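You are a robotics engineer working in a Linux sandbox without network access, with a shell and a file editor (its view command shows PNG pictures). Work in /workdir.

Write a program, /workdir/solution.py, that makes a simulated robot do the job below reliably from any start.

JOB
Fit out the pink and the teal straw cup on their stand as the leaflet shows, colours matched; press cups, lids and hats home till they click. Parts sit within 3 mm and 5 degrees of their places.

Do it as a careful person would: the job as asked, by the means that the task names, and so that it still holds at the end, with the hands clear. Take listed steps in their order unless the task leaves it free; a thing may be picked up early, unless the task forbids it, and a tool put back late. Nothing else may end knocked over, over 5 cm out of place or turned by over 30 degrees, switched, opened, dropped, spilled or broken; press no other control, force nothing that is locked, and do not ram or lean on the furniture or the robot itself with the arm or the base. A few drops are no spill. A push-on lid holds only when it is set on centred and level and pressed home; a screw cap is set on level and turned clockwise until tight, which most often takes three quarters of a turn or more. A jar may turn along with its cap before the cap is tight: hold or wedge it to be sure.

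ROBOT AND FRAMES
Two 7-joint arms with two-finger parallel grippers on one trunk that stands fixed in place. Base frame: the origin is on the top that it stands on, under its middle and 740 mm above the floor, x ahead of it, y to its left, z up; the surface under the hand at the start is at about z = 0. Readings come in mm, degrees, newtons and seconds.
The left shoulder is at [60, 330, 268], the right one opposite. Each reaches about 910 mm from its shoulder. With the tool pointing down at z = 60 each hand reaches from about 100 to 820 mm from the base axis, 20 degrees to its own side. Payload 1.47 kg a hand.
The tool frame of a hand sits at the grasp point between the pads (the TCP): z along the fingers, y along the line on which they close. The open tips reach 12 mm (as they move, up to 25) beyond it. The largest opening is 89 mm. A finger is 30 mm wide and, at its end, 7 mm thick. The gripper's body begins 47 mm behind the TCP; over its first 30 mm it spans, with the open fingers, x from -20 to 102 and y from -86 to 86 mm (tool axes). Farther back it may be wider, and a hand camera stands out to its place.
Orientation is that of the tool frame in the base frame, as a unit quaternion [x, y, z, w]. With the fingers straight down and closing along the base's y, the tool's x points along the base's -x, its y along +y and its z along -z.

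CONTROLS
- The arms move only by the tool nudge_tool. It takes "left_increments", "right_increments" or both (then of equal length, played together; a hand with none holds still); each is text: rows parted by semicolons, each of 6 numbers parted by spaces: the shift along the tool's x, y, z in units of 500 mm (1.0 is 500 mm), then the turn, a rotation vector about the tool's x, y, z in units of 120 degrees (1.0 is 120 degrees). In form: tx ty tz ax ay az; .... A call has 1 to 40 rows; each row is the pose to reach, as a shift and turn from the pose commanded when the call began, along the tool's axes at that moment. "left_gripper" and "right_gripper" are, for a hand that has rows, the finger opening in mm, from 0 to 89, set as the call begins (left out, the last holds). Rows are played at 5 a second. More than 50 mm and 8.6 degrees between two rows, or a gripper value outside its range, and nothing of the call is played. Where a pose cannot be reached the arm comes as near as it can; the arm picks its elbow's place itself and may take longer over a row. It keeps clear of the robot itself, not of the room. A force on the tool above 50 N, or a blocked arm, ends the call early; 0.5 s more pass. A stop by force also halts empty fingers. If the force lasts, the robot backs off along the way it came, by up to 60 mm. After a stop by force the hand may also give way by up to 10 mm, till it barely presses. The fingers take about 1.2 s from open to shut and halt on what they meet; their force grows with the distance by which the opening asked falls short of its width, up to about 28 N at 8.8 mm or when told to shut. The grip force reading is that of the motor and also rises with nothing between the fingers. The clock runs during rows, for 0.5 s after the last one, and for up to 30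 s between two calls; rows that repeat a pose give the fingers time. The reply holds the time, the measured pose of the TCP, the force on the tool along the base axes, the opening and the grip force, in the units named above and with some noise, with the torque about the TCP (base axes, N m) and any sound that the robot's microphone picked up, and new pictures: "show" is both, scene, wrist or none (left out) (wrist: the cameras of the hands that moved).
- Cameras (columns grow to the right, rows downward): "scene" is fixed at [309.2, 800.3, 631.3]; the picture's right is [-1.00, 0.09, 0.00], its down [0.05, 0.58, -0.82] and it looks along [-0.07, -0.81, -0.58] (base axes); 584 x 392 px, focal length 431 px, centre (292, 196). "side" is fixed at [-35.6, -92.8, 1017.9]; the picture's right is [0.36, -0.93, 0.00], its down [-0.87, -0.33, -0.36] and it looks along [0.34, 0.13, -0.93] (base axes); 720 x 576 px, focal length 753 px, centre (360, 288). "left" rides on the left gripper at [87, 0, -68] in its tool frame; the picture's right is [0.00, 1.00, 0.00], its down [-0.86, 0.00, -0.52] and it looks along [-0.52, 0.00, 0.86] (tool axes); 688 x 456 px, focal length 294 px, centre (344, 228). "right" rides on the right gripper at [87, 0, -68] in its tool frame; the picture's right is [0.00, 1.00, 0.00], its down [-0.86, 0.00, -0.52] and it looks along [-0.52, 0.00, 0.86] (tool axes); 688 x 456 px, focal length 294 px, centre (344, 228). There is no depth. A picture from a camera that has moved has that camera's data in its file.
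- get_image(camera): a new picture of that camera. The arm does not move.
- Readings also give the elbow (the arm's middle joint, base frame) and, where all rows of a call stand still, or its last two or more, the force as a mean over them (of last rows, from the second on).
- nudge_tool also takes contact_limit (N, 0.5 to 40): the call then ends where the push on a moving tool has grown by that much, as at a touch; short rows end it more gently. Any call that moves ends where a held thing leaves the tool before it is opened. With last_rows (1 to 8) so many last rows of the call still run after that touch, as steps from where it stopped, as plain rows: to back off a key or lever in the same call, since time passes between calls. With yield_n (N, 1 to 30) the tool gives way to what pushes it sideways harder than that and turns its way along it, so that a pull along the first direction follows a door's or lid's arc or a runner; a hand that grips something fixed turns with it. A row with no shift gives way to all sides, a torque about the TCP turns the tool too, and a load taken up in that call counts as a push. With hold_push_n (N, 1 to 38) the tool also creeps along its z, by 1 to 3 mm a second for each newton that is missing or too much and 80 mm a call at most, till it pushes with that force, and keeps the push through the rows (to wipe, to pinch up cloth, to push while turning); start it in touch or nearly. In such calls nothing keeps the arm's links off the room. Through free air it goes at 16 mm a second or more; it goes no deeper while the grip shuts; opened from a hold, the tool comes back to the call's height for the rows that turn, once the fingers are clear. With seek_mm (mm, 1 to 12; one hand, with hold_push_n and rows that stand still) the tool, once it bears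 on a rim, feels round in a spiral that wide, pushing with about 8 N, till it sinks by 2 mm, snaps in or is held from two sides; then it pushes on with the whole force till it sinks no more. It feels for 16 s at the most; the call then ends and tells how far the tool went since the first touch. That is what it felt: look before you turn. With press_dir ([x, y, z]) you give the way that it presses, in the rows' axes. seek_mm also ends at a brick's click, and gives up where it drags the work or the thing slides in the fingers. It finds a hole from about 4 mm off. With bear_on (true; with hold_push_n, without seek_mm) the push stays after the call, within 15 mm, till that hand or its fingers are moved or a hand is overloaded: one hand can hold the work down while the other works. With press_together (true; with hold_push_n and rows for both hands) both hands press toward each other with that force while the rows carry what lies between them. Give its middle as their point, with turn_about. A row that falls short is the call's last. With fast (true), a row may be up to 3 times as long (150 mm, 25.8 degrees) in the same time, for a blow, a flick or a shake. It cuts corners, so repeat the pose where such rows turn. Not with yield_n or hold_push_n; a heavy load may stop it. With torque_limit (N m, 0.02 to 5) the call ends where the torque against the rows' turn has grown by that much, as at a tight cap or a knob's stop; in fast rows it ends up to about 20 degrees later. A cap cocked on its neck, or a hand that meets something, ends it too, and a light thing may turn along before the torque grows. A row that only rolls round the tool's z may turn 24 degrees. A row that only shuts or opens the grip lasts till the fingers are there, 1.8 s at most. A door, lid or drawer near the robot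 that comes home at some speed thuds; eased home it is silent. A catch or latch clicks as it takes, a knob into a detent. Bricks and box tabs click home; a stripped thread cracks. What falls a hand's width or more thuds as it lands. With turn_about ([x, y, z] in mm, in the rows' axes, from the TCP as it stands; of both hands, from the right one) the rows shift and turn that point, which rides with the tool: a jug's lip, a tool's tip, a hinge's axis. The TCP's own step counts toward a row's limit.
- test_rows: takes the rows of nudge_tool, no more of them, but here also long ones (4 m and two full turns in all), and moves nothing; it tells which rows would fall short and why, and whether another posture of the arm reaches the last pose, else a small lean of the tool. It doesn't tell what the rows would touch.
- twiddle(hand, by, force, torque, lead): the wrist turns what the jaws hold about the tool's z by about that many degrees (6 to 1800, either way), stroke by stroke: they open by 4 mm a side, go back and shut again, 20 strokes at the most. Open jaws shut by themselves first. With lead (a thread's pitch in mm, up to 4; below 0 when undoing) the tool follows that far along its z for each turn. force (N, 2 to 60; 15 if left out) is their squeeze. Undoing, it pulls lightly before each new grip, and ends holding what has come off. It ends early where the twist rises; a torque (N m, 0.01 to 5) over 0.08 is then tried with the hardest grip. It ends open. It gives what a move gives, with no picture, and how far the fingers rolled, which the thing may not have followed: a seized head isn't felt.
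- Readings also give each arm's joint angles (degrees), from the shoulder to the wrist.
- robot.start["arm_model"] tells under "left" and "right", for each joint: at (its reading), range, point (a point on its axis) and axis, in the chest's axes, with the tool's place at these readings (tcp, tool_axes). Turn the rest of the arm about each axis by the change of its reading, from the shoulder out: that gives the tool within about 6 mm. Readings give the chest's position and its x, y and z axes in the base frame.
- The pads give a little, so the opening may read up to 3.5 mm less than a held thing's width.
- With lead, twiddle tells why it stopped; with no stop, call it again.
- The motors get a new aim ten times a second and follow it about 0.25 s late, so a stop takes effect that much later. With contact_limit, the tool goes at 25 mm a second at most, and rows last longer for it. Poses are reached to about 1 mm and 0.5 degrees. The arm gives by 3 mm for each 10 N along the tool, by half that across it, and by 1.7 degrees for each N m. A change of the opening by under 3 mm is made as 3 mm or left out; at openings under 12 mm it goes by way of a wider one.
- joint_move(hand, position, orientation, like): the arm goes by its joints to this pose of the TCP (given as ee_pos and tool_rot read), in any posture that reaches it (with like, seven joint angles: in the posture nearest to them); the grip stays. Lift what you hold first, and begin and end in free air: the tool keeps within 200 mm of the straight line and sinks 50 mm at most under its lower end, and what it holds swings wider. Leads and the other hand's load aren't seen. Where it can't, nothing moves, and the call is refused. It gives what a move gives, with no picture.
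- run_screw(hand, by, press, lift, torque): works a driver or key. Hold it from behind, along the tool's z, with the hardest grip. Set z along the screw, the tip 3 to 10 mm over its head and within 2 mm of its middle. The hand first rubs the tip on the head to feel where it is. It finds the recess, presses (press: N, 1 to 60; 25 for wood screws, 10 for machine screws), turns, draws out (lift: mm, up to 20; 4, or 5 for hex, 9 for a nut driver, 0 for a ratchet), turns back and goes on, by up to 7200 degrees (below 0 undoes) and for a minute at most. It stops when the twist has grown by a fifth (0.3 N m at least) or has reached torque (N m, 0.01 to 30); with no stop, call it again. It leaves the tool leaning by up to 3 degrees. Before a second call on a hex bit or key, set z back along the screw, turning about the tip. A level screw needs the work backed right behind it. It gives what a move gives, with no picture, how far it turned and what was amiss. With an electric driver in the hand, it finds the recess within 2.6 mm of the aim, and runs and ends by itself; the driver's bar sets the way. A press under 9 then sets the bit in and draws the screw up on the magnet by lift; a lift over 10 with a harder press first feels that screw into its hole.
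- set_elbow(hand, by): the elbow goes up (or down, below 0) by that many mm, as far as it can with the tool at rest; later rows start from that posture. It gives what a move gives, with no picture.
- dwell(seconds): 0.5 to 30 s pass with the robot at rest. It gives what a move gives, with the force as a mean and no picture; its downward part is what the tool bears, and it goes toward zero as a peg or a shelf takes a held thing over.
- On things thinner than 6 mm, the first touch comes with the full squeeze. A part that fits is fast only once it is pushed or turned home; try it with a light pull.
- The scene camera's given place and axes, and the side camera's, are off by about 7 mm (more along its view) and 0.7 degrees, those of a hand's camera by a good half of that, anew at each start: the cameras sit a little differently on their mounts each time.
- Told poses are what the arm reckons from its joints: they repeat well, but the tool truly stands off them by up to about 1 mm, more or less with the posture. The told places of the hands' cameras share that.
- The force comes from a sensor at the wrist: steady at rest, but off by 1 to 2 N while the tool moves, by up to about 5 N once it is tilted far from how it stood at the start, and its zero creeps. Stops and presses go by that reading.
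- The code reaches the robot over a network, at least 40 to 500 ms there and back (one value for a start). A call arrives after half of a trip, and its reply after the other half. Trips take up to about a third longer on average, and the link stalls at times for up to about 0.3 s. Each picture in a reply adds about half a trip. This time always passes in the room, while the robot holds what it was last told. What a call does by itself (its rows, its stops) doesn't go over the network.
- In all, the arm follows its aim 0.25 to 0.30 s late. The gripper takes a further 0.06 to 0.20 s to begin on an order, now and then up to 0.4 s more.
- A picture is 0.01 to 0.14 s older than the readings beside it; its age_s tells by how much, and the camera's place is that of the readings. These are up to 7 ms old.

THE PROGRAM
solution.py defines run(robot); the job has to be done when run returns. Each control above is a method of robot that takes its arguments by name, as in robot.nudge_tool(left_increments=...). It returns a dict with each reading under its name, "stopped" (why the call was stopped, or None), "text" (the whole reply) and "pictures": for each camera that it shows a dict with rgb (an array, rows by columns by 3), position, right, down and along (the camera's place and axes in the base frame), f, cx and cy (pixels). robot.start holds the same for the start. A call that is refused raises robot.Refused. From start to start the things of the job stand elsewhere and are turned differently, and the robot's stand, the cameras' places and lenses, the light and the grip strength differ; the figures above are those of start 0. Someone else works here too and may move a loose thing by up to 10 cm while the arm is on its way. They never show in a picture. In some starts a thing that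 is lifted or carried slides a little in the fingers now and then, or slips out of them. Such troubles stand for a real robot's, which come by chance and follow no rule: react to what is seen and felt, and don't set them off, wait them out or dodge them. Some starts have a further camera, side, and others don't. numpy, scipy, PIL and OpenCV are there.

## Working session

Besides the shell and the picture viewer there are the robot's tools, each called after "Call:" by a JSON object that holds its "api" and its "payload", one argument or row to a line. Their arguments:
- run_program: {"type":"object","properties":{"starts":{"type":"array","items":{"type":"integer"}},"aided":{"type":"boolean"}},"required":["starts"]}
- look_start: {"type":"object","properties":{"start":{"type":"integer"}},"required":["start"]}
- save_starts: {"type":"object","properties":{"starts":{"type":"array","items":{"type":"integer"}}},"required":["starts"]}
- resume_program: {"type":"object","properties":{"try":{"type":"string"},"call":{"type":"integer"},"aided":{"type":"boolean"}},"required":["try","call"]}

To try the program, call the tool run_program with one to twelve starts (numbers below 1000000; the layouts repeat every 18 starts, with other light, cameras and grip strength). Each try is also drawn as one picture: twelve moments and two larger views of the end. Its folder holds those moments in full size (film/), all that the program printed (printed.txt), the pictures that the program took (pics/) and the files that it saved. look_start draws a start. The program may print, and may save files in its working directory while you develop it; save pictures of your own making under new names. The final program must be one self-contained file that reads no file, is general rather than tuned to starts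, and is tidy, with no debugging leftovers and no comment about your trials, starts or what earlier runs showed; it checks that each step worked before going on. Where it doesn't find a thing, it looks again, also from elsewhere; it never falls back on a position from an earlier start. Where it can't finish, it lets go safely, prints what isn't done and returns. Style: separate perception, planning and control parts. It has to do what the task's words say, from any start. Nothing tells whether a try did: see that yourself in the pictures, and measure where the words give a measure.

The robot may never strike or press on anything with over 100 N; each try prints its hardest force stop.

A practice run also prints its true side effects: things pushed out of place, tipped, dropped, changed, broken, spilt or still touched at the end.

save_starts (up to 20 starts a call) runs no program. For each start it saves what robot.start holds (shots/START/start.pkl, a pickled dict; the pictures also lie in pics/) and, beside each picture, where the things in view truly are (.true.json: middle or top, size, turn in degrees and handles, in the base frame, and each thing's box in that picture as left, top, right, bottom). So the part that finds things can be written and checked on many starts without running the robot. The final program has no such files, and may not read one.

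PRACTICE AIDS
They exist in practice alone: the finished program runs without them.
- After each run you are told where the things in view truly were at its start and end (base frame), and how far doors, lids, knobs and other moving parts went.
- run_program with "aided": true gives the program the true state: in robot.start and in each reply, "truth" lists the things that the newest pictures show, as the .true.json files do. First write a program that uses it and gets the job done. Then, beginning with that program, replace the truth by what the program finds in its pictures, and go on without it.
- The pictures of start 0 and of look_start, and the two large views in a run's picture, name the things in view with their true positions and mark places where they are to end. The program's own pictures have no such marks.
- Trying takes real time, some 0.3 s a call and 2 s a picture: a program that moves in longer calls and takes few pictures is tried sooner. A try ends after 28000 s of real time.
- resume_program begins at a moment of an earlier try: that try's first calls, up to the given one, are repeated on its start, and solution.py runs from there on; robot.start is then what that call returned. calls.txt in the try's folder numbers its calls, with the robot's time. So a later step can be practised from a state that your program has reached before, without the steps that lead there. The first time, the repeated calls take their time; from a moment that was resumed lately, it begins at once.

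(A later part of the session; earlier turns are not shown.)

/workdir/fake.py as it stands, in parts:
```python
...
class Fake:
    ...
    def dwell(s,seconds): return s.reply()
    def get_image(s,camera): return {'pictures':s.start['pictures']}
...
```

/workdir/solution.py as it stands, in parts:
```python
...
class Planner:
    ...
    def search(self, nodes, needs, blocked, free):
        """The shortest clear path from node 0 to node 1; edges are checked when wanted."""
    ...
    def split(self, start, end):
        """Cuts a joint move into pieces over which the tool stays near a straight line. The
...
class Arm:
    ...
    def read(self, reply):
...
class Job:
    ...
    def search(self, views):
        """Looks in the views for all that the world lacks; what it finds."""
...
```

View /workdir/runs/049_start447/film.png

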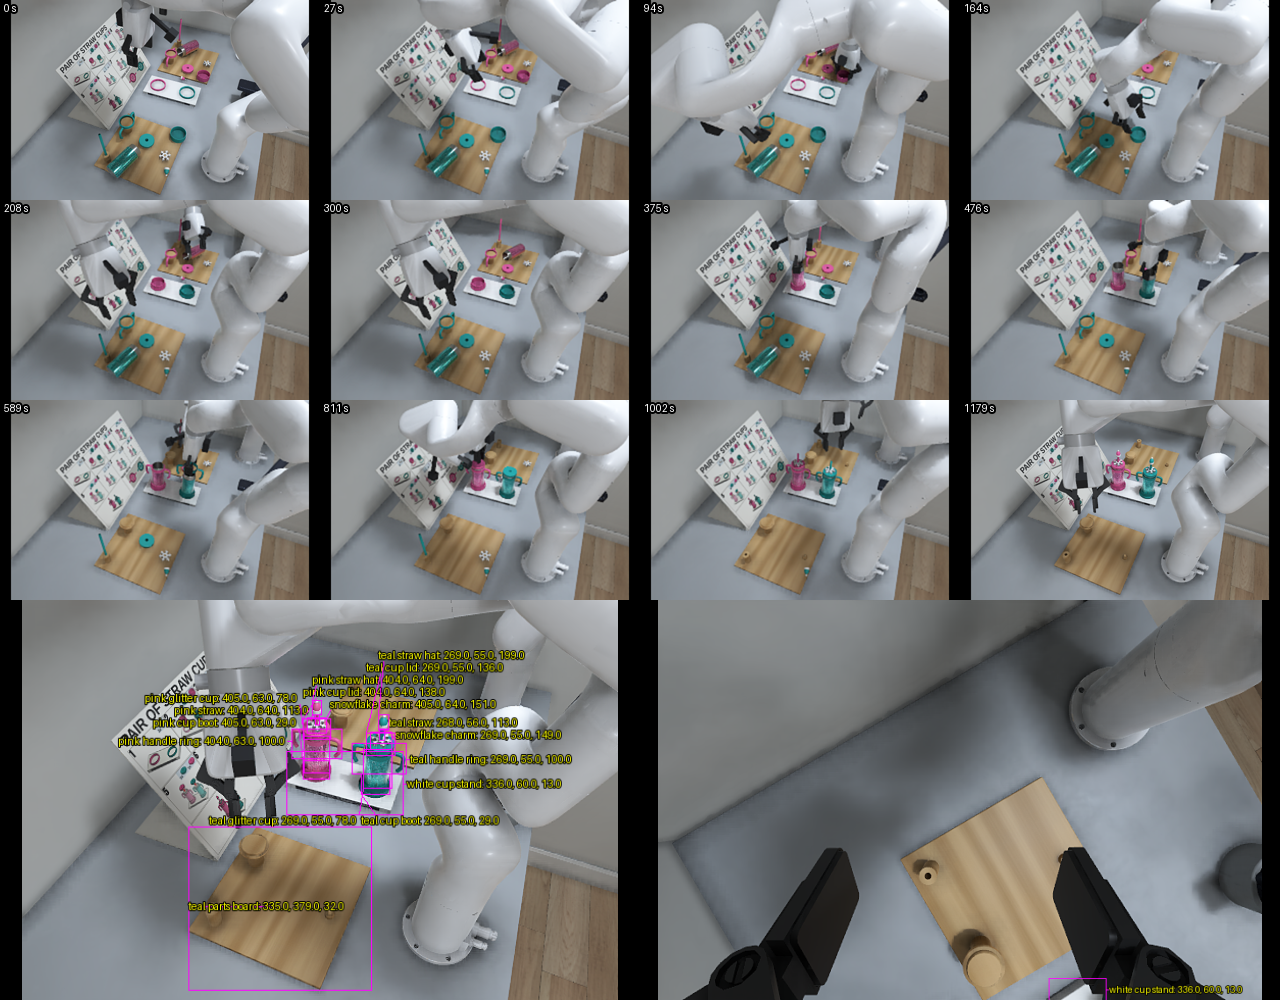

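```bash
cd /workdir; sed -n 120,235p src/70_work.py; awk '$2>570 && $2<720' runs/049_start447/calls.txt | awk '{printf "%s:%s:%s ", $1,$2,$4}'; echo; cat build.sh; wc -c x*.py mkres.py dv.py devlog.py
```

```text
    def deliveries(self, goals, entry, pinch=None):
        """Ways to bring the load, held as it is, over one of the goals."""
        planner = GraspPlanner(self.planner, self.arm.load, pinch or self.pinch, goals, entry)
        return planner.deliveries(inverse(self.arm.load.grip), least=-1.0)

    def ways_to_rest(self):
        """Ways to bring the load over a place to put it down; at worst, leaning as it does."""
        where = self.world, self.arm.load, self.arm.side
        for goals in () if self.pinch.makeshift else resting_places(*where):
            yield from self.deliveries(goals, 0)
        yield from self.deliveries(as_it_lies(*where), 0, replace(self.pinch, makeshift=True))

    def height_over(self, goal):
        return (inverse(goal) @ self.arm.load.pose)[2, 3]

    def tool_for(self, goal, height):
        """The tool pose that has the load at this height over the goal."""
        return goal @ shift(z=height) @ inverse(self.arm.load.grip)

    def lower(self, goal, entry):
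        """Lowers the load onto the goal till it touches; the height that is left."""
        self.arm.glide(self.tool_for(goal, entry + 5), 8)
        self.arm.wait()
        self.arm.feel(self.tool_for(goal, -6), TOUCH, 4)
        note('felt', round(self.height_over(goal), 1))  #DEV
        return self.height_over(goal)

    def ease(self):
        """Takes the push off the tool without moving it."""
        self.arm.wait()
        self.arm.glide(moved(self.arm.aim, Z * (self.arm.pose - self.arm.aim)[2, 3]))

    def push(self, goal):
        """Pushes the load on as hard as the pads allow; the height that is left."""
        self.arm.feel(self.tool_for(goal, -GIVE * GRIPPED_PUSH), GRIPPED_PUSH, 2)
        self.ease()
        note('pushed', round(self.height_over(goal), 1), self.arm.microphone.clicked)  #DEV
        return self.height_over(goal)

    def insert(self, kind, goal, feel_round):
        """Brings the lined-up load into its fit; whether it went in. Where it stops on the rim
        or misses, it is tried a little to each side if so asked, and else drawn back."""
        offsets = [(0, 0)]
        if feel_round:
            offsets += [radius * np.array([np.cos(angle), np.sin(angle)])
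                        for radius in (1.1, 2.2, 3.3)
                        for angle in np.arange(6) * np.pi / 3 + radius]
        for offset in offsets:
            aside = goal @ shift(*offset)
            height = self.lower(aside, kind.entry)
            if height < kind.entry - 3 and (height > 3 or kind.purchase):
                height = self.push(aside)
            missed = kind.purchase and height < -5
            if self.arm.microphone.clicked or height < min(kind.entry / 2, 15) and not missed:
                return True
            self.arm.glide(self.tool_for(aside, kind.entry + 5), 8)
        self.arm.glide(self.tool_for(goal, kind.entry + HOVER), 8)
        return False

    def let_go(self):
        """Opens the fingers a little and draws them up; first back, if they would hook the part."""
        arm, part = self.arm, self.arm.load
        arm.set_fingers(self.pinch.width + RELEASE)
        part.grip, arm.load = None, None
        if hooks(arm.pose, arm.opening, part):
            note('hooks', part)  #DEV
            arm.glide(arm.aim @ shift(z=-STAND_OFF), 12)
        arm.glide(moved(arm.aim, Z * 50), 12)

    def forget_load(self):
        """After a slip, the fingers let go of whatever they may have shut on instead."""
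        if self.planner.hand_gaps(self.arm.aim, laden_spheres(self.pinch.width)) < 25:
            self.let_go()
        self.arm.load = None

    def poise(self, kind, place, turns):
        """Brings the fingers over a fitted part, turned by one of these angles."""
        tools = pressing_tool(kind, place @ turn(Z, turns), poised=True)
        self.open_up(kind.purchase.opening + 14 * kind.purchase.grips)
        self.go(self.planner.viewpoints(tools, np.zeros(len(tools))))

    def press(self, kind, place, force):
        """From over a fitted part, gets a purchase on it and presses it down."""
        arm, opening = self.arm, self.arm.opening
        place = place @ turn(Z, heading(arm.aim) + 180 - heading(place))
        clear = pressing_tool(kind, place, poised=True)
        arm.glide(clear, 8)
        if self.get_purchase(kind.purchase, pressing_tool(kind, place)) and force:
            arm.feel(arm.aim @ shift(z=GIVE * force), force, 2)
            note('pressed', (arm.pose - pressing_tool(kind, place))[2, 3].round(1), arm.force, arm.width, arm.microphone.clicked)  #DEV
            self.ease()
        arm.set_fingers(opening)
        arm.glide(clear, 12)

    def get_purchase(self, purchase, seat):
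        """Brings the fingers round a part, or their tips onto it; whether they bear on it.
        Tips come down slowly, since a knock may latch a part before it is home."""
        arm = self.arm
        if not purchase.grips:
            return arm.feel(seat @ shift(z=7), TOUCH, 2) and (arm.pose - seat)[2, 3] < 5
        if arm.feel(seat, TOUCH) and (arm.pose - seat)[2, 3] > 5:
            return False
        arm.set_fingers(purchase.opening - 10)
        return abs(arm.width - purchase.opening) < 4
289:571.3:nudge_tool 290:573.5:joint_move 291:574.8:joint_move 292:575.9:dwell 293:576.0:get_image 294:584.8:nudge_tool 295:586.2:nudge_tool 296:589.3:joint_move 297:590.5:dwell 298:590.6:get_image 299:591.7:dwell 300:591.8:get_image 301:606.3:nudge_tool 302:607.4:dwell 303:609.7:nudge_tool 304:610.9:nudge_tool 305:612.5:nudge_tool 306:613.7:dwell 307:613.8:get_image 308:614.9:dwell 309:615.0:get_image 310:622.6:joint_move 311:624.6:nudge_tool 312:626.0:joint_move 313:627.2:joint_move 314:628.3:dwell 315:628.4:get_image 316:628.8:test_rows 317:630.0:nudge_tool 318:631.1:dwell 319:631.2:get_image 320:632.4:nudge_tool 321:634.6:nudge_tool 322:635.7:dwell 323:637.3:nudge_tool 324:638.4:dwell 325:641.4:nudge_tool 326:642.6:nudge_tool 327:644.4:joint_move 328:645.5:dwell 329:645.6:get_image 330:648.1:nudge_tool 331:651.1:joint_move 332:652.2:dwell 333:652.3:get_image 334:653.4:dwell 335:653.5:get_image 336:657.8:nudge_tool 337:658.8:dwell 338:660.5:nudge_tool 339:662.3:nudge_tool 340:663.4:dwell 341:664.2:nudge_tool 342:665.6:nudge_tool 343:667.3:nudge_tool 344:668.3:dwell 345:668.4:get_image 346:669.6:dwell 347:669.7:get_image 348:674.9:joint_move 349:676.9:nudge_tool 350:678.3:joint_move 351:679.8:joint_move 352:680.9:dwell 353:681.0:get_image 354:682.8:nudge_tool 355:686.5:nudge_tool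 356:688.8:nudge_tool 357:689.9:dwell 358:690.7:nudge_tool 359:691.7:nudge_tool 360:692.9:nudge_tool 361:696.5:nudge_tool 362:698.1:joint_move 363:699.2:dwell 364:699.3:get_image 365:699.6:test_rows 366:700.8:nudge_tool 367:702.0:dwell 368:702.0:get_image 369:703.2:nudge_tool 370:705.4:nudge_tool 371:706.5:dwell 372:708.1:nudge_tool 373:709.2:dwell 374:712.2:nudge_tool 375:713.4:nudge_tool 376:715.6:joint_move 377:717.0:joint_move 378:718.1:dwell 379:718.2:get_image 
#!/bin/bash
# build.sh -> dev build (sol.py = solution.py, with logging); build.sh final -> solution.py without #DEV lines
cd /workdir
if [ "$1" = final ]; then cat src/*.py | grep -v '#DEV' > solution.py; cp solution.py final.py
else cat src/*.py devlog.py > sol.py; cat sol.py "$@" > solution.py; fi
  578 x1.py
 2146 x2.py
  887 x3.py
 1330 x4.py
 2991 xa.py
 2256 xdrop.py
 1705 xelb.py
  959 xfoot.py
  633 xj.py
  359 xp.py
 8720 xres.py
  315 xs.py
 2065 mkres.py
 4241 dv.py
 4056 devlog.py
33241 total
```

```bash
cd /workdir && cat devlog.py; cat mkres.py; ls runs | tail -30; sed -n 300,360p src/80_job.py
```

```text
# ---- dev only
import pickle, time, re
_LOG = {'f': None, 'calls': 0, 'truth': None, 't0': time.process_time(), 'views': []}
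def _fmt(a):
    if isinstance(a, Thing):
        return f"<{a.name}{COLOUR_NAMES.get(a.colour,'')[:1]} {a.middle.round(1).tolist()} t{degrees_between(a.pose[:3,2],Z):.1f} h{heading(a.pose):.0f}>"
    if isinstance(a, Fit): return f'[{a.support:.2f}/{a.count}]'
    if isinstance(a, np.ndarray): return str(a.round(2).tolist())
    return str(a)
def note(*a):
    if _LOG['f'] is None: _LOG['f'] = open('dev.txt', 'w')
    print(f"#{_LOG['calls']}", *map(_fmt, a), file=_LOG['f'], flush=True)
def _tw(a, b): return twist_between(a, b) * [1, 1, 1, 57.3, 57.3, 57.3]
def _true(thing):
    key = thing.name
    c = [t for t in _LOG['truth'] or [] if t['name'].split()[-1] == key]
    if not c: return ''
    t = min(c, key=lambda t: np.linalg.norm(t['centre'] - thing.middle))
    return f"true {t['centre']} t{t['tilt']} y{t['yaw']}"
def note_view(worker, view):
    _LOG['views'].append(dict(call=_LOG['calls'], side=worker.arm.side, tool=view.tool, error=view.lens.error, gains=view.lens.gains, screens=view.screens,
        things=[(t.name, t.colour, t.pose, t.grip) for t in worker.world.things], truth=_LOG['truth']))
    pickle.dump(_LOG['views'], open('views.pkl', 'wb'))
def note_grasp(part, g, direct):
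    t = part.pose @ g.hold
    note('=== GRASP', part, '' if direct else 'REGRASP', f'cost {g.cost:.1f} w{g.pinch.width} open{g.opening:.0f} lean {degrees_between(t[:3,2],-Z):.0f}/{degrees_between(g.hold[:3,2],-Z):.0f}', 'grip', inverse(g.hold)[:3, 3].round(1), f"cpu {time.process_time()-_LOG['t0']:.0f}")
def note_lineup(part, before, stack, fits):
    m = stack[KINDS[part.name].mate]; note('lineup', part, _true(part), *fits, m, _true(m))
def note_result(part, place, fits):
    note('result', part, _true(part), 'off', (inverse(place) @ part.pose)[:3, 3], *fits)
class Recorder:
    def __init__(s, robot): s.robot = robot; s.start = robot.start; s.Refused = robot.Refused; s.f = open('replies.txt', 'w')
    def __getattr__(s, name):
        def call(**k):
            try: r = getattr(s.robot, name)(**k)
            except s.Refused as e:
                _LOG['calls'] += 1; note('REFUSED', name, k.get('hand'), np.round(k.get('position', 0)), np.round(k.get('like', 0)), 'from', s.__dict__.get('last', {}).get(f"{k.get('hand')}_joint angles"), str(e)[:30]); raise
            _LOG['calls'] += 1
            if 'left_joint angles' in r: s.last = r
            if r.get('truth') is not None: _LOG['truth'] = r['truth']
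            args = {a: (f'{b.count(";")+1} rows to {[round(float(x)*m,1) for x,m in zip(b.split(";")[-1].split(),(500,)*3+(120,)*3)]}' if 'increments' in a else b) for a, b in k.items() if a not in ('orientation', 'like', 'position')}
            side = k.get('hand') or next((a.split('_')[0] for a in k if 'increments' in a), None) or s.__dict__.get('side'); s.side = side
            extra = [l for l in r['text'].split('\n') if not re.match(r'(time|left_|right_|chest|truth|head pan)', l)]
            print(f"#{_LOG['calls']}", name, args, *([r['time']] + [r[f'{side}_{n}'] for n in ('ee_pos', 'contact_force', 'ft_torque', 'gripper_width', 'grasp_force') + ('joint angles',)] if side and 'time' in r else []), 'STOP ' + r['stopped'] if r['stopped'] else '', extra if name != 'get_image' else '', file=s.f, flush=True)
            if name == 'joint_move':
                d = np.abs(np.subtract(r[f'{side}_joint angles'], k['like'])).max()
                if d > 4: note('ASTRAY', side, np.round(k['like']), r[f'{side}_joint angles'])
            if 'leant' in r['text']: note('LEANT', extra); print('LEANT', _LOG['calls'], [l for l in extra if 'leant' in l])
            return r
        return call

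def guarded(f):
    import traceback
    try: f()
    except Exception as e:
        note(traceback.format_exc()); print('EXC', repr(e)[:150])
    note('END cpu', round(time.process_time()))
    return True
def note_trace():
    import traceback; note('FAILED', traceback.format_exc())
"""mkres.py RUN DEVCALL [N steps]: writes xres.py, which carries on from that moment; prints the call for resume_program"""
from rp import *
import sys,base64
run,call=sys.argv[1],int(sys.argv[2]); nsteps=int(sys.argv[3]) if len(sys.argv)>3 else 99
d,R=run_views(run); job=job_at(run,call); lay=int(d.split('start')[-1])%18
st=pickle.load(open(f'shots/{lay}/start.pkl','rb'))
lens={r['side']:(r['error'],r['gains']) for c,r in R.items() if c<=call}
S=dict(model=st['arm_model'],chest=st['chest position'],lens=lens,wall=job.world.right_wall,things=[(t.name,t.colour,t.pose,t.grip) for t in job.world.things],
  stacks={c:{n:job.world.things.index(t) for n,t in s.items()} for c,s in job.stacks.items()},n=nsteps,call=call)
open('xres.py','w').write(f'''
def run(robot):
    import base64
    S = pickle.loads(base64.b64decode({base64.b64encode(pickle.dumps(S))!r}))
    robot = Recorder(robot); robot.start = {{**robot.dwell(seconds=0.5), 'arm_model': S['model'], 'chest position': S['chest']}}
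    job = Job(robot); W = job.world; W.safe_height = 125; W.right_wall = S['wall']
    W.things = [Thing(n, BOARDS[c] if n == 'board' else LEAFLET if n == 'leaflet' else KINDS[n].shape, p, c, g) for n, c, p, g in S['things']]
    job.stacks = {{c: {{n: W.things[i] for n, i in s.items()}} for c, s in S['stacks'].items()}}; job.stand = W.named('stand')[0]
    for side, w in job.workers.items():
        w.arm.lens = Lens(*S['lens'][side])
        for t in W.things:
            if t.grip is not None and np.linalg.norm((w.arm.pose @ t.grip - t.pose)[:3, 3]) < 60:
                w.arm.load = t; w.pinch = min(KINDS[t.name].pinches, key=lambda p: abs(p.width - w.arm.width)); w.arm.opening = max(w.pinch.width - 10, 0)
    def work():
        for kind, c in [(k, c) for k, c in product(PARTS, COLOURS) if k.name not in job.stacks[c]][:S['n']]: job.step(kind, c)
        job.clear_away()
    guarded(work)
''')
ref=sum(1 for l in open(d+'/dev.txt') if 'REFUSED' in l and int(l.split()[0][1:])<=call)
print('resume at',call-ref,{c:list(s) for c,s in job.stacks.items()})
043_start421
043_start428
043_start430
043_start432
043_start433
043_start434
044_start435
044_start436
044_start437
044_start438
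044_start439
044_start440
044_start441
044_start442
044_start443
044_start444
045_start435
046_start435
047_start435
048_start435
049_start445
049_start446
049_start447
049_start448
049_start449
049_start450
049_start451
049_start452
049_start453
049_start454
    # Fitting it

    def deliver(self, worker, kind, colour):
        """Brings the held part to its place, fits it and lets go."""
        arm, part, stack = worker.arm, worker.arm.load, self.stacks[colour]
        self.helper_of(worker).park()
        goals = turns_of(kind, place_of(kind, colour, stack))
        way = worker.travel(worker.deliveries(goals, kind.entry))
        worker.check_load()
        view, glimpsed = worker.look(), replace(part)
        follow_slide(glimpsed, arm.pose, arm.width, worker.pinch, [view],
                     [each for each in self.world.things if each is not part])
        if still_there(replace(self.stand), [view], [each for each in self.world.things
                                                     if each is not self.stand], 0.17) is False:
            self.review(self.stand.middle)
            raise Mishap('the stand is not where it was')
        slid = (way.tool @ part.grip - way.tool @ glimpsed.grip)[2, 3]
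        worker.descend(replace(way, tool=moved(way.tool, Z * max(slid, 0))))
        watchers = self.post_watch(worker, kind, colour)
        for last_try in (False, True):
            goal = self.line_up(watchers, kind, colour)
            if worker.insert(kind, goal, last_try):
                break
        else:
            raise Mishap(f'the {kind.name} does not go in')
        worker.let_go()
        part.pose = goal
        self.check_fitted(part, colour, [each.look() for each in watchers])
        stack[kind.name] = part
        square_up(stack)

    def post_watch(self, worker, kind, colour):
        """Sends the free hand to look at a fit from the side; the workers that see it then."""
        stack, helper, arm = self.stacks[colour], self.helper_of(worker), worker.arm
        depth = 0 if arm.load is None else kind.entry + HOVER
        arm.stroke = np.linspace(-depth, max((worker.high_pose() - arm.aim)[2, 3], 50 - depth), 5)
        try:
            helper.open_up()
            helper.go(helper.planner.sidelong(mouth_of(kind, colour, stack),
                                              (arm.pose @ CAMERA_MOUNT)[:3, 3], stack.values()))
            return [worker, helper]
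        except NoWay:
            return [worker]
        finally:
            arm.stroke = (0,)

    def line_up(self, watchers, kind, colour):
        """Sees the held part and its mate together and brings it over its goal; that goal."""
        worker, stack = watchers[0], self.stacks[colour]
        arm, part = worker.arm, worker.arm.load
        for _ in range(3):
            views = [each.look() for each in watchers]
            worker.check_load()
            if not see_together(part, arm.pose, arm.width, worker.pinch, stack, views,
                                self.world.things):
                raise Mishap(f'the {kind.name} and its place are not as expected')
            goal = nearest_turn(kind, place_of(kind, colour, stack), part.pose)
            error = twist_between(part.pose, goal @ shift(z=kind.entry + HOVER))
            if np.linalg.norm(error[3:]) > np.radians(12):
                raise Mishap(f'the {kind.name} is held askew')
            if np.linalg.norm(error[:2]) < 4 and np.linalg.norm(error[3:]) < np.radians(3):
```

```bash
cd /workdir && for r in 045 046 047 048; do echo "== $r"; ls runs/${r}_start435; head -c 1500 runs/${r}_start435/printed.txt; tail -25 runs/${r}_start435/solution.py | cut -c1-260; done; ls runs/049_start447/pics | awk -F_ '$1>=285 && $1<=380' | tr '\n' ' '
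```

```text
== 045
calls.txt
film
film.png
pics
printed.txt
replies.txt
solution.py
[('pink glitter cup', [357.0, -5.0, 78.0], 0), ('pink cup lid', [358.0, -5.0, 138.0], 0)] False [281.1 -91.4 230.1] [-0.6 -0.2 -0.9]
[('pink glitter cup', [357.0, -5.0, 78.0], 0), ('pink cup lid', [358.0, -5.0, 138.0], 0)] False [280.7 -91.4 211. ] [-0.5 -0.1 -0.5]
[('pink glitter cup', [357.0, -5.0, 78.0], 0), ('pink cup lid', [358.0, -5.0, 138.0], 0)] False [280.8 -91.5 209.9] [-0.8  0.  -0.6]
[('pink glitter cup', [357.0, -5.0, 78.0], 0), ('pink cup lid', [358.0, -5.0, 138.0], 0)] False [280.9 -91.5 210. ] [-1.1  0.  -0.7]
[('pink glitter cup', [357.0, -5.0, 78.0], 0), ('pink cup lid', [358.0, -5.0, 138.0], 0)] False [280.9 -91.5 210. ] [-0.9 -0.1 -0.8]
[('pink glitter cup', [357.0, -5.0, 78.0], 0), ('pink cup lid', [358.0, -5.0, 138.0], 0)] False [280.9 -91.5 210. ] [-0.8  0.  -0.5]
    import traceback
    try: f()
    except Exception as e:
        note(traceback.format_exc()); print('EXC', repr(e)[:150])
    note('END cpu', round(time.process_time()))
    return True
def note_trace():
    import traceback; note('FAILED', traceback.format_exc())

def run(robot):
    st = pickle.loads(__import__('base64').b64decode(MODEL))
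    robot = Recorder(robot); robot.start = {**robot.dwell(seconds=0.5), **st}
    mic = Microphone()
    arm = Arm(robot, 'right', mic)
    def lid():
        r = robot.get_image(camera='left')
        print([(t['name'], t['centre'], t['tilt']) for t in r['truth'] if 'pink' in t['name'] and t['name'].split()[-1] in ('lid', 'cup')], mic.clicked, arm.pose[:3, 3].round(1), arm.force)
    lid()
    z0 = arm.aim
    arm.feel(moved(z0, -Z * 18.6), TOUCH, 4); lid()
    arm.feel(moved(z0, -Z * 19.6), GRIPPED_PUSH, 2); lid()
    arm.wait(); lid()
    arm.glide(moved(arm.aim, Z * (arm.pose - arm.aim)[2, 3])); lid()
    arm.set_fingers(68); lid()
MODEL=b'gASV7QYAAAAAAAB9lCiMCWFybV9tb2RlbJR9lCiMBGxlZnSUfZQojAJhdJRdlChHQFHyj1wo9cNHwDcj1wo9cKRHwESqPXCj1wpHQF35mZmZmZpHwC7rhR64UexHQFORR64UeuFHwGH/rhR64UhljAVyYW5nZZRdlChdlChHwGXgAAAAAABHQGXgAAAAAABlXZQoR8BdAAAAAAAAR0BdgAAAAAAAZV2UKEfAZeAAAAAAAEdAZeAAAAAAAGVd
== 046
calls.txt
film
film.png
pics
printed.txt
solution.py
['left_ee_pos: [359.1, -5.8, 172.0]', 'left_contact_force: [0.1, -0.2, 1.7]', 'left_gripper_width: 23.9', "stopped in row 9 (left hand): the force on the tool changed by as much as was asked; the commanded pose now lies on the row's line, as far along as the tool got"]
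['left_ee_pos: [357.9, -4.2, 171.8]', 'left_contact_force: [0.5, -0.3, 0.6]', 'left_gripper_width: 30.1']
[('pink glitter cup', [357.0, -5.0, 78.0], 0), ('pink cup lid', [358.0, -5.0, 138.0], 0)]
def run(robot):
    def show(r):
        print([l for l in r['text'].split('\n') if l.startswith(('heard', 'stop', 'left_ee_pos', 'left_contact', 'left_gripper'))])
    show(robot.start)
    show(robot.dwell(seconds=0.5))
    r = robot.get_image(camera='right')
    print([(t['name'], t['centre'], t['tilt']) for t in r['truth'] if 'pink' in t['name'] and t['name'].split()[-1] in ('lid', 'cup')])
== 047
calls.txt
film
film.png
pics
printed.txt
solution.py
['left_ee_pos: [358.5, -4.6, 171.7]', 'left_contact_force: [0.1, 0.1, 1.3]', 'left_gripper_width: 30.1', 'heard: snap', "stopped in row 16 (left hand): the force on the tool changed by as much as was asked; the commanded pose now lies on the row's line, as far along as the tool got"]
['left_ee_pos: [358.6, -4.6, 171.8]', 'left_contact_force: [0.1, 0.1, 0.9]', 'left_gripper_width: 30.1']
[('pink glitter cup', [357.0, -4.0, 78.0], 0), ('pink cup lid', [358.0, -5.0, 138.0], 0)]
def run(robot):
    def show(r):
        print([l for l in r['text'].split('\n') if l.startswith(('heard', 'stop', 'left_ee_pos', 'left_contact', 'left_gripper'))])
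    show(robot.start)
    show(robot.dwell(seconds=0.5))
    r = robot.get_image(camera='right')
    print([(t['name'], t['centre'], t['tilt']) for t in r['truth'] if 'pink' in t['name'] and t['name'].split()[-1] in ('lid', 'cup')])
== 048
calls.txt
film
film.png
pics
printed.txt
replies.txt
solution.py
[([358.0, -5.0, 138.0], 0)] True [358.5  -4.3 172. ] [ 0.3 -0.2  1.1]
[([358.0, -5.0, 138.0], 0)] True [360.4  -7.8 172. ] [ 0.7 -1.2  1.6]
[([358.0, -5.0, 138.0], 0)] True [359.9  -7.4 171.7] [ 0.8 -0.6  2.3]

def guarded(f):
    import traceback
    try: f()
    except Exception as e:
        note(traceback.format_exc()); print('EXC', repr(e)[:150])
    note('END cpu', round(time.process_time()))
    return True
def note_trace():
    import traceback; note('FAILED', traceback.format_exc())

def run(robot):
    st = pickle.loads(__import__('base64').b64decode(MODEL))
    robot = Recorder(robot); robot.start = {**robot.dwell(seconds=0.5), **st}
    mic = Microphone()
    arm = Arm(robot, 'left', mic)
    def lid():
        r = robot.get_image(camera='right')
        print([(t['centre'], t['tilt']) for t in r['truth'] if 'pink' in t['name'] and t['name'].split()[-1] in ('lid',)], mic.clicked, arm.pose[:3, 3].round(1), arm.force)
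    z0 = arm.aim
    arm.feel(z0 @ shift(z=34), TOUCH, STEP); lid()
    arm.feel(arm.aim @ shift(z=GIVE * 26), 26, 2); lid()
    arm.wait(); lid()
STEP=1.0
MODEL=b'gASV7QYAAAAAAAB9lCiMCWFybV9tb2RlbJR9lCiMBGxlZnSUfZQojAJhdJRdlChHQFHyj1wo9cNHwDcj1wo9cKRHwESqPXCj1wpHQF35mZmZmZpHwC7rhR64UexHQFORR64UeuFHwGH/rhR64UhljAVyYW5nZZRdlChdlChHwGXgAAAAAABHQGXgAAAAAABlXZQoR8BdAAAAAAAAR0BdgAAAAAAAZV2UKEfAZeAAAAAAAEdAZeAAAAAAAGVd
287_right.json 287_right.png 292_right.json 292_right.png 294_left.json 294_left.png 302_right.json 302_right.png 304_left.json 304_left.png 310_left.json 310_left.png 315_left.json 315_left.png 326_left.json 326_left.png 332_left.json 332_left.png 334_right.json 334_right.png 341_left.json 341_left.png 343_right.json 343_right.png 350_right.json 350_right.png 354_right.json 354_right.png 364_right.json 364_right.png 368_right.json 368_right.png 370_left.json 370_left.png 
```

```bash
cd /workdir && cat > x5.py <<'EOF'
def run(robot):
    def show(r):
        print([l for l in r['text'].split('\n') if l.startswith(('heard', 'stop', 'left_ee_pos', 'left_contact', 'left_gripper', 'right_ee_pos', 'right_contact', 'right_gripper'))])
    show(robot.start)
    show(robot.dwell(seconds=0.5))
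    for cam in ('right', 'left'):
        r = robot.get_image(camera=cam)
        print([(t['name'], t['centre'], t['tilt']) for t in r['truth'] if t['name'].split()[-1] in ('lid', 'cup')])
EOF
cp x5.py solution.py; grep -n "def feel" -A22 src/60_control.py; grep -n "TOUCH\b\|GRIPPED_PUSH\|PRESS_FORCES\|^GIVE" src/*.py | head; grep -n "Purchase\|purchase" src/20_parts.py
```

```text
108:    def feel(self, goal, limit, step=5.0):
109-        """A slow straight move that ends at a touch; whether it did."""
110-        return bool(self.move(goal, step, contact_limit=limit))
111-
112-    def joint_move(self, posture):
113-        """Why the move ended early, or None."""
114-        tool = self.chain.tool(posture)[0]
115-        reply = self.robot.joint_move(
116-            hand=self.side, position=tool[:3, 3].tolist(),
117-            orientation=Rotation.from_matrix(tool[:3, :3]).as_quat().tolist(),
118-            like=np.degrees(posture).tolist())
119-        self.aim = tool
120-        return self.read(reply)['stopped']
121-
122-    def swing(self, posture, halvings=2):
123-        """A joint move to a posture; whether it got there. One that is refused is tried in
124-        halves. An arm that meets something goes back."""
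125-        before = self.posture
126-        try:
127-            stopped = self.joint_move(posture)
128-        except self.robot.Refused:
129-            return (halvings > 0 and self.swing((before + posture) / 2, halvings - 1)
130-                    and self.swing(posture, halvings - 1))
src/70_work.py:4:TOUCH = 4.0           # The force that counts as a touch.
src/70_work.py:5:GRIPPED_PUSH = 10.0   # What the pads can push with before a part slides through them.
src/70_work.py:6:GIVE = 0.7            # About how far arm and fingers give for each newton, at the most.
src/70_work.py:34:                arm.feel(moved(arm.aim, 15 * unit(self.planner.from_foot(arm.aim[:3, 3]))), TOUCH)
src/70_work.py:78:        if arm.feel(tool, TOUCH + 1):
src/70_work.py:105:        if not arm.feel(way.tool, TOUCH):
src/70_work.py:106:            arm.feel(end, TOUCH)
src/70_work.py:144:        self.arm.feel(self.tool_for(goal, -6), TOUCH, 4)
src/70_work.py:155:        self.arm.feel(self.tool_for(goal, -GIVE * GRIPPED_PUSH), GRIPPED_PUSH, 2)
src/70_work.py:220:            return arm.feel(seat @ shift(z=7), TOUCH, 2) and (arm.pose - seat)[2, 3] < 5
84:class Purchase:
97:    entry how far it travels from the mouth of its fit to there. One that clicks has a purchase."""
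106:    purchase: Purchase = None
114:         'boot', seat=5.4, entry=21.0, purchase=Purchase(98, 47.8, grips=True)),
121:         'cup', seat=112.3, entry=7.6, purchase=Purchase(17.9, 30, grips=False)),
130:         'straw', seat=169.7, entry=10.0, purchase=Purchase(-2, 19, grips=True)))
```

Call:
{"api": "resume_program", "payload": {
  "try": "049_start447",
  "call": 339,
  "aided": true
}}

```text
start 447: the program ran to its end; ended at 664 s after 3 calls; force stops 0; side effects: sc lid pink is still touched; picture: runs/050_start447/film.png
truly, at the start (base frame, mm): white cup stand middle [336.0, 60.0, 13.0], turned -177.0 degrees; pink cup boot middle [231.0, -74.0, 21.0], turned -12.0 degrees; pink handle ring middle [413.0, -120.0, 40.0], turned -90.0 degrees; pink straw middle [418.0, -260.0, 91.0], turned -90.0 degrees; snowflake charm middle [238.0, -170.0, 21.0], turned -90.0 degrees; teal cup boot middle [231.0, 279.0, 21.0], turned -53.0 degrees; teal handle ring middle [419.0, 328.0, 40.0], turned -91.0 degrees; teal straw middle [426.0, 467.0, 91.0], turned -91.0 degrees; snowflake charm middle [245.0, 380.0, 21.0], turned -91.0 degrees; pink glitter cup middle [360.0, -234.0, 35.0], turned 68.0 degrees; pink cup lid middle [315.0, -96.0, 17.0], turned 82.0 degrees; pink straw hat middle [315.0, -34.0, 7.0], turned 134.0 degrees; teal glitter cup middle [364.0, 457.0, 35.0], turned 160.0 degrees; teal cup lid middle [329.0, 349.0, 17.0], turned -91.0 degrees; teal straw hat middle [219.0, 431.0, 15.0], turned 160.0 degrees; pink parts board middle [328.0, -170.0, 32.0], turned -90.0 degrees
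truly, at the end (base frame, mm): white cup stand middle [336.0, 60.0, 13.0], turned -177.0 degrees; pink cup boot middle [405.0, 64.0, 29.0], turned 35.0 degrees; pink handle ring middle [404.0, 64.0, 100.0], turned 3.0 degrees; pink straw middle [418.0, -260.0, 91.0], turned -90.0 degrees; snowflake charm middle [238.0, -170.0, 21.0], turned -90.0 degrees; teal cup boot middle [269.0, 56.0, 29.0], turned -65.0 degrees; teal handle ring middle [270.0, 56.0, 100.0], turned -177.0 degrees; teal straw middle [426.0, 467.0, 91.0], turned -91.0 degrees; snowflake charm middle [245.0, 380.0, 21.0], turned -91.0 degrees; pink glitter cup middle [404.0, 64.0, 78.0], turned 29.0 degrees; pink cup lid middle [404.0, 64.0, 138.0], turned 100.0 degrees; pink straw hat middle [315.0, -34.0, 7.0], turned 134.0 degrees; teal glitter cup middle [269.0, 56.0, 78.0], turned -20.0 degrees; teal cup lid middle [329.0, 349.0, 17.0], turned -91.0 degrees; teal straw hat middle [219.0, 431.0, 15.0], turned 160.0 degrees; leaflet middle [589.0, 148.0, 133.0], turned -89.0 degrees
['left_ee_pos: [368.6, 181.8, 219.0]', 'left_contact_force: [-1.1, -0.8, -1.0]', 'left_gripper_width: 88.7', 'right_ee_pos: [405.2, 63.8, 157.0]', 'right_contact_force: [-0.5, -0.8, 2.1]', 'right_gripper_width: 56.3', "stopped in row 5 (right hand): the force on the tool changed by as much as was asked; the commanded pose now lies on the row's line, as far along as the tool got"]
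['left_ee_pos: [368.6, 181.8, 219.0]', 'left_contact_force: [-1.2, -0.8, -1.1]', 'left_gripper_width: 88.7', 'right_ee_pos: [404.8, 63.4, 156.9]', 'right_contact_force: [0.0, -0.2, 2.1]', 'right_gripper_width: 56.3']
[('pink glitter cup', [404.0, 64.0, 78.0], 0), ('pink cup lid', [404.0, 64.0, 138.0], 1), ('teal glitter cup', [269.0, 56.0, 78.0], 0), ('teal cup lid', [329.0, 349.0, 17.0], 0)]
[('pink glitter cup', [404.0, 64.0, 78.0], 0), ('pink cup lid', [404.0, 64.0, 138.0], 1), ('teal glitter cup', [269.0, 56.0, 78.0], 0), ('teal cup lid', [329.0, 349.0, 17.0], 0)]
```

Call:
{"api": "resume_program", "payload": {
  "try": "049_start447",
  "call": 355,
  "aided": true
}}

```text
start 447: the program ran to its end; ended at 688 s after 3 calls; force stops 0; side effects: sc lid pink is still touched; picture: runs/051_start447/film.png
truly, at the start (base frame, mm): white cup stand middle [336.0, 60.0, 13.0], turned -177.0 degrees; pink cup boot middle [231.0, -74.0, 21.0], turned -12.0 degrees; pink handle ring middle [413.0, -120.0, 40.0], turned -90.0 degrees; pink straw middle [418.0, -260.0, 91.0], turned -90.0 degrees; snowflake charm middle [238.0, -170.0, 21.0], turned -90.0 degrees; teal cup boot middle [231.0, 279.0, 21.0], turned -53.0 degrees; teal handle ring middle [419.0, 328.0, 40.0], turned -91.0 degrees; teal straw middle [426.0, 467.0, 91.0], turned -91.0 degrees; snowflake charm middle [245.0, 380.0, 21.0], turned -91.0 degrees; pink glitter cup middle [360.0, -234.0, 35.0], turned 68.0 degrees; pink cup lid middle [315.0, -96.0, 17.0], turned 82.0 degrees; pink straw hat middle [315.0, -34.0, 7.0], turned 134.0 degrees; teal glitter cup middle [364.0, 457.0, 35.0], turned 160.0 degrees; teal cup lid middle [329.0, 349.0, 17.0], turned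 -91.0 degrees; teal straw hat middle [219.0, 431.0, 15.0], turned 160.0 degrees; pink parts board middle [328.0, -170.0, 32.0], turned -90.0 degrees
truly, at the end (base frame, mm): white cup stand middle [336.0, 60.0, 13.0], turned -177.0 degrees; pink cup boot middle [405.0, 63.0, 29.0], turned 35.0 degrees; pink handle ring middle [404.0, 63.0, 100.0], turned 3.0 degrees; pink straw middle [418.0, -260.0, 91.0], turned -90.0 degrees; snowflake charm middle [238.0, -170.0, 21.0], turned -90.0 degrees; teal cup boot middle [269.0, 56.0, 29.0], turned -65.0 degrees; teal handle ring middle [270.0, 56.0, 100.0], turned -177.0 degrees; teal straw middle [426.0, 467.0, 91.0], turned -91.0 degrees; snowflake charm middle [245.0, 380.0, 21.0], turned -91.0 degrees; pink glitter cup middle [405.0, 63.0, 78.0], turned 29.0 degrees; pink cup lid middle [404.0, 64.0, 138.0], turned 100.0 degrees; pink straw hat middle [315.0, -34.0, 7.0], turned 134.0 degrees; teal glitter cup middle [269.0, 56.0, 78.0], turned -20.0 degrees; teal cup lid middle [329.0, 349.0, 17.0], turned -91.0 degrees; teal straw hat middle [219.0, 431.0, 15.0], turned 160.0 degrees; leaflet middle [589.0, 148.0, 133.0], turned -89.0 degrees
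['left_ee_pos: [406.0, 63.6, 171.9]', 'left_contact_force: [-0.1, 0.1, 0.2]', 'left_gripper_width: 30.1', 'right_ee_pos: [357.8, -302.2, 296.7]', 'right_contact_force: [-0.1, 0.1, -0.5]', 'right_gripper_width: 65.5', 'heard: snap', "stopped in row 15 (left hand): the force on the tool changed by as much as was asked; the commanded pose now lies on the row's line, as far along as the tool got"]
['left_ee_pos: [405.0, 63.2, 171.9]', 'left_contact_force: [0.2, 0.1, -0.3]', 'left_gripper_width: 30.1', 'right_ee_pos: [357.8, -302.2, 296.6]', 'right_contact_force: [0.1, -0.1, -0.5]', 'right_gripper_width: 65.5']
[('pink glitter cup', [405.0, 63.0, 78.0], 0), ('pink cup lid', [404.0, 64.0, 138.0], 0), ('teal glitter cup', [269.0, 56.0, 78.0], 0), ('teal cup lid', [329.0, 349.0, 17.0], 0)]
[('pink glitter cup', [405.0, 63.0, 78.0], 0), ('pink cup lid', [404.0, 64.0, 138.0], 0), ('teal glitter cup', [269.0, 56.0, 78.0], 0), ('teal cup lid', [329.0, 349.0, 17.0], 0)]
```

```bash
cd /workdir && sed -n 78,132p src/20_parts.py; grep -n "def pressing_tool" -A16 src/*.py; grep -n "PRESS_FORCES =" src/*.py; grep -h "pressed\|pushed" runs/04[0-3]*/dev.txt | awk '{ $1=""; print }' | grep "pressed" | awk '$6<35 && $6>25' | head -40
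```

```text
    cost: float = 0.0
    spread: float = 0.0
    makeshift: bool = False


@dataclass(frozen=True)
class Purchase:
    """Where the finger tips go to press a part home: the height on the part, and the opening.
    If they grip, that is the width which they close on."""
    height: float
    opening: float
    grips: bool


@dataclass(eq=False)
class Kind:
    """A kind of thing. rests are the tilts about x that it may lie at, each with the height
    of its lowest point; period is the turn about z after which it looks the same, 0 if any.
    A part goes onto its mate. Its seat is its height over the stand's top when it is fitted,
    entry how far it travels from the mouth of its fit to there. One that clicks has a purchase."""
    name: str
    shape: Shape
    rests: tuple
    period: float = 0.0
    pinches: tuple = ()
    mate: str = None
    seat: float = 0.0
    entry: float = 0.0
    purchase: Purchase = None


LOOSE = 4.0   # Between the table and the top of a board.
PARTS = (
    Kind('boot', BOOT, ((0, LOOSE), (90, LOOSE)), 0, (Pinch(59.6, 12, 25.8),),
         'stand', seat=0.5, entry=9.0),
    Kind('cup', CUP, ((0, LOOSE), (90, LOOSE)), 0, (Pinch(53.6, 40, 96),),
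         'boot', seat=5.4, entry=21.0, purchase=Purchase(98, 47.8, grips=True)),
    Kind('ring', RING, ((0, 8), (58, LOOSE), (180, LOOSE)), 180,
         (Pinch(57.9, 46.1, 57, (0, 180)),
          Pinch(57.9, 46.1, 57, (-40, -25, 25, 40, 140, 155, 205, 220), cost=1.5),
          *(Pinch(8.4, 19, 44, (-90, 0, 90, 180), shift(x), cost=6) for x in (-52, 52))),
         'cup', seat=56.2, entry=18.0),
    Kind('lid', LID, ((0, LOOSE), (90, LOOSE), (180, LOOSE)), 0, (Pinch(56.8, 7.6, 16.2),),
         'cup', seat=112.3, entry=7.6, purchase=Purchase(17.9, 30, grips=False)),
    Kind('straw', STRAW, ((0, 8), (90, LOOSE)), 0,
         (Pinch(8, 128, 165), Pinch(8, 55, 105, cost=4)),
         'lid', seat=15.0, entry=115.0),
    Kind('charm', CHARM, ((0, 17), (0, LOOSE)), 60,
         (Pinch(37.9, 0, 7.8, tuple(range(0, 360, 60)), spread=9),
          Pinch(41.8, 0, 7.8, tuple(range(30, 360, 60)), cost=5)),
         'straw', seat=130.2, entry=50.0),
    Kind('hat', HAT, ((0, LOOSE), (70, LOOSE), (106, LOOSE)), 0, (Pinch(19, 0, 6.2),),
         'straw', seat=169.7, entry=10.0, purchase=Purchase(-2, 19, grips=True)))
KINDS = {kind.name: kind for kind in (*PARTS, Kind('stand', STAND, ((0, 0),), 360),
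                                      Kind('board', BOARDS[PINK], ((0, 0),), 90))}
src/55_grasps.py:281:def pressing_tool(kind, place, poised=False):
src/55_grasps.py-282-    """The tool pose with the finger tips on a part's purchase, or poised clear above the part."""
src/55_grasps.py-283-    height = kind.shape.high[2] + 27 if poised else kind.purchase.height
src/55_grasps.py-284-    return place @ shift(z=height + tip_depth(kind.purchase.opening)) @ turn(Y, 180)
src/55_grasps.py-285-
src/55_grasps.py-286-
src/55_grasps.py-287-def nearest_turn(kind, place, pose):
src/55_grasps.py-288-    """Of the poses that are as good as place, the one that is turned least from pose."""
src/55_grasps.py-289-    yaw = heading(inverse(place) @ pose)
src/55_grasps.py-290-    return place @ turn(Z, yaw - (wrapped(yaw, kind.period) if kind.period else 0))
src/55_grasps.py-291-
src/55_grasps.py-292-
src/55_grasps.py-293-def free_spot(world, part, side):
src/55_grasps.py-294-    """The middle of a flat and empty patch of the table or a board, on an arm's side."""
src/55_grasps.py-295-    cell = 5.0
src/55_grasps.py-296-    x, y = np.mgrid[NEAREST_SPOT:520:cell, -520:520:cell]
src/55_grasps.py-297-    heights = np.array([4, 11, 16, 22, 40, 55, 90])
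src/80_job.py:19:PRESS_FORCES = (26, 33, 38)
```

```bash
cd /workdir && cp final_v14.py solution.py && cat > tlidstat.py <<'EOF'
import glob,re
for f in sorted(glob.glob('runs/0[34]*/dev.txt')):
    L=open(f).read().split('\n'); cur=None; out=[]
    for l in L:
        m=re.search(r'=== GRASP <(\w+)',l)
        if m: cur=m.group(1)
        if cur and cur.startswith('lid') and re.search(r' (felt|pushed|pressed) ',l): out.append(cur[3]+' '+' '.join(l.split()[:3])+(' T' if l.endswith('True') else ' F' if l.endswith('False') else ''))
        if cur and cur.startswith('straw') and 'lineup' in l: pass
    print(f.split('/')[1],' | '.join(out))
EOF
python tlidstat.py | tail -60 | cut -c1-200
```

```text
030_start210 p #532 felt 0.9 | p #535 pushed -0.0 T | t #568 felt 1.4 | t #571 pushed 0.3 T
030_start211 p #374 felt 1.5 | p #377 pushed 0.4 T | t #411 felt -0.5 | t #414 pushed -0.5 T
030_start212 t #679 felt 3.2 | t #682 pushed 1.9 T
030_start213 p #555 felt 1.4 | p #558 pushed 0.4 T | t #591 felt 2.2 | t #594 pushed 1.5 T
030_start214 p #556 felt 1.4 | p #559 pushed 0.5 T | t #598 felt 1.9 | t #601 pushed 0.7 T
030_start215 t #362 felt 2.8 | t #365 pushed 1.5 T
032_start211 
033_start360 p #319 felt 1.5 | p #322 pushed 0.7 T | t #363 felt 1.6 | t #366 pushed 1.3 T
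033_start361 
033_start362 p #353 felt 1.7 | p #356 pushed 0.5 T | t #390 felt 1.5 | t #393 pushed 0.3 T
033_start365 p #332 felt 1.7 | p #335 pushed 0.8 T | t #371 felt 1.9 | t #374 pushed 1.0 T
033_start366 p #342 felt 1.7 | p #345 pushed 0.7 T | t #380 felt 1.3 | t #383 pushed 0.4 T
033_start367 p #344 felt 1.6 | p #347 pushed 0.4 T | t #382 felt 0.2 | t #385 pushed -0.2 T
033_start368 p #391 felt 0.2 | p #394 pushed -0.1 F | p #408 pressed -0.3 T | t #440 felt 2.6 | t #443 pushed 1.5 T
033_start371 p #385 felt 1.5 | p #388 pushed 0.8 T | t #423 felt -0.2 | t #426 pushed -0.2 T
033_start373 p #335 felt 1.4 | p #338 pushed 0.3 T | t #375 felt 1.3 | t #378 pushed 0.7 T
034_start363 p #413 felt 1.4 | p #416 pushed 0.1 T | t #479 felt 1.0 | t #482 pushed 0.2 T
034_start364 p #314 felt 3.0 | p #317 pushed 1.8 T | t #354 felt 1.9 | t #357 pushed 1.0 T
034_start369 p #313 felt 1.5 | p #316 pushed 0.1 T | t #355 felt 1.5 | t #358 pushed 0.0 T
034_start370 p #322 felt 1.1 | p #325 pushed -0.1 T | t #361 felt 2.0 | t #364 pushed 1.4 T
034_start372 p #370 felt 1.5 | p #373 pushed 1.0 T | t #407 felt 1.9 | t #410 pushed 1.2 T
034_start374 p #346 felt 1.5 | p #349 pushed 1.6 F | p #363 pressed -0.1 T | t #395 felt 1.7 | t #398 pushed 0.7 T
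034_start375 p #443 felt 1.7 | p #446 pushed 0.9 T | t #483 felt 2.2 | t #486 pushed 0.4 T
034_start376 p #357 felt 2.1 | p #360 pushed 1.4 T | t #395 felt 1.3 | t #398 pushed 0.2 T
034_start377 p #343 felt 1.5 | p #346 pushed -0.0 T | t #381 felt 1.3 | t #384 pushed 0.2 T
034_start379 p #350 felt 1.9 | p #353 pushed 0.4 T | t #389 felt 0.8 | t #392 pushed 0.1 T
037_start380 p #353 felt 0.8 | p #356 pushed 0.3 T | t #390 felt 1.6 | t #393 pushed 0.3 T
037_start383 p #368 felt 1.1 | p #371 pushed 1.2 F | p #385 pressed 1.0 T | t #419 felt 1.4 | t #422 pushed 0.1 T
037_start385 p #352 felt 1.6 | p #355 pushed 0.4 T | t #392 felt 2.9 | t #395 pushed 1.8 T
037_start386 p #343 felt 0.5 | p #346 pushed -0.4 T | t #382 felt 2.3 | t #385 pushed 1.6 T
037_start388 p #320 felt 1.7 | p #323 pushed 0.9 T | t #358 felt 0.6 | t #361 pushed 0.4 T
037_start389 p #415 felt 1.2 | p #418 pushed 0.3 T | t #452 felt 2.3 | t #455 pushed 1.1 T
037_start391 p #410 felt 1.6 | p #413 pushed 0.9 T | t #452 felt 3.4 | t #455 pushed 2.0 T
037_start393 p #335 felt 1.8 | p #338 pushed 0.9 T | t #374 felt 2.0 | t #377 pushed 1.4 T
037_start394 p #336 felt 1.4 | p #339 pushed 0.8 T | t #376 felt 1.7 | t #379 pushed 0.7 T
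037_start395 p #312 felt 1.1 | p #315 pushed 0.0 T | t #350 felt 1.3 | t #353 pushed 0.5 T
040_start396 p #354 felt 1.3 | p #357 pushed 0.1 T | t #396 felt 1.5 | t #399 pushed 0.6 T
040_start397 p #316 felt 1.3 | p #319 pushed 0.3 T | t #353 felt 1.2 | t #356 pushed -0.1 T
040_start399 p #342 felt 1.7 | p #345 pushed 0.6 T | t #380 felt 1.3 | t #383 pushed 0.3 T
040_start400 p #320 felt 1.1 | p #323 pushed 0.4 T | t #358 felt 0.9 | t #361 pushed 0.9 T
040_start401 p #343 felt 1.4 | p #346 pushed 0.4 T | t #382 felt 1.8 | t #385 pushed 0.9 T
040_start402 p #351 felt 1.6 | p #354 pushed -0.2 T | t #389 felt 1.6 | t #392 pushed 0.7 T
040_start405 p #364 felt 1.8 | p #367 pushed 0.5 T | t #401 felt 1.5 | t #404 pushed 0.4 T
040_start406 p #322 felt 1.9 | p #325 pushed 0.8 T | t #360 felt 1.4 | t #363 pushed 0.1 T
040_start407 p #327 felt 1.3 | p #330 pushed 0.7 T | t #364 felt 1.1 | t #367 pushed 0.9 T
040_start411 p #340 felt 1.8 | p #343 pushed 0.2 T | t #405 felt 1.7 | t #408 pushed 0.7 T
042_start419 
042_start421 
043_start402 p #316 felt 1.5 | p #319 pushed 0.1 T | t #408 felt 1.4 | t #411 pushed 1.5 F | t #425 pressed 0.8 T
043_start419 p #423 felt 1.5 | p #426 pushed 0.6 T | t #464 felt 0.1 | t #467 pushed -0.2 T
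043_start421 p #350 felt 1.7 | p #353 pushed 1.1 T | t #388 felt 0.6 | t #391 pushed -0.2 T
043_start428 p #329 felt 1.5 | p #332 pushed 0.5 T | t #367 felt 1.2 | t #370 pushed 0.8 T
043_start430 p #340 felt 1.2 | p #343 pushed 0.6 T | t #406 felt -0.3 | t #409 pushed -0.1 T
043_start432 p #324 felt 1.2 | p #327 pushed 0.3 T | t #362 felt 1.3 | t #365 pushed 0.2 T
043_start433 p #318 felt 1.7 | p #321 pushed 0.7 T | t #355 felt 1.0 | t #358 pushed 0.4 T
043_start434 
```

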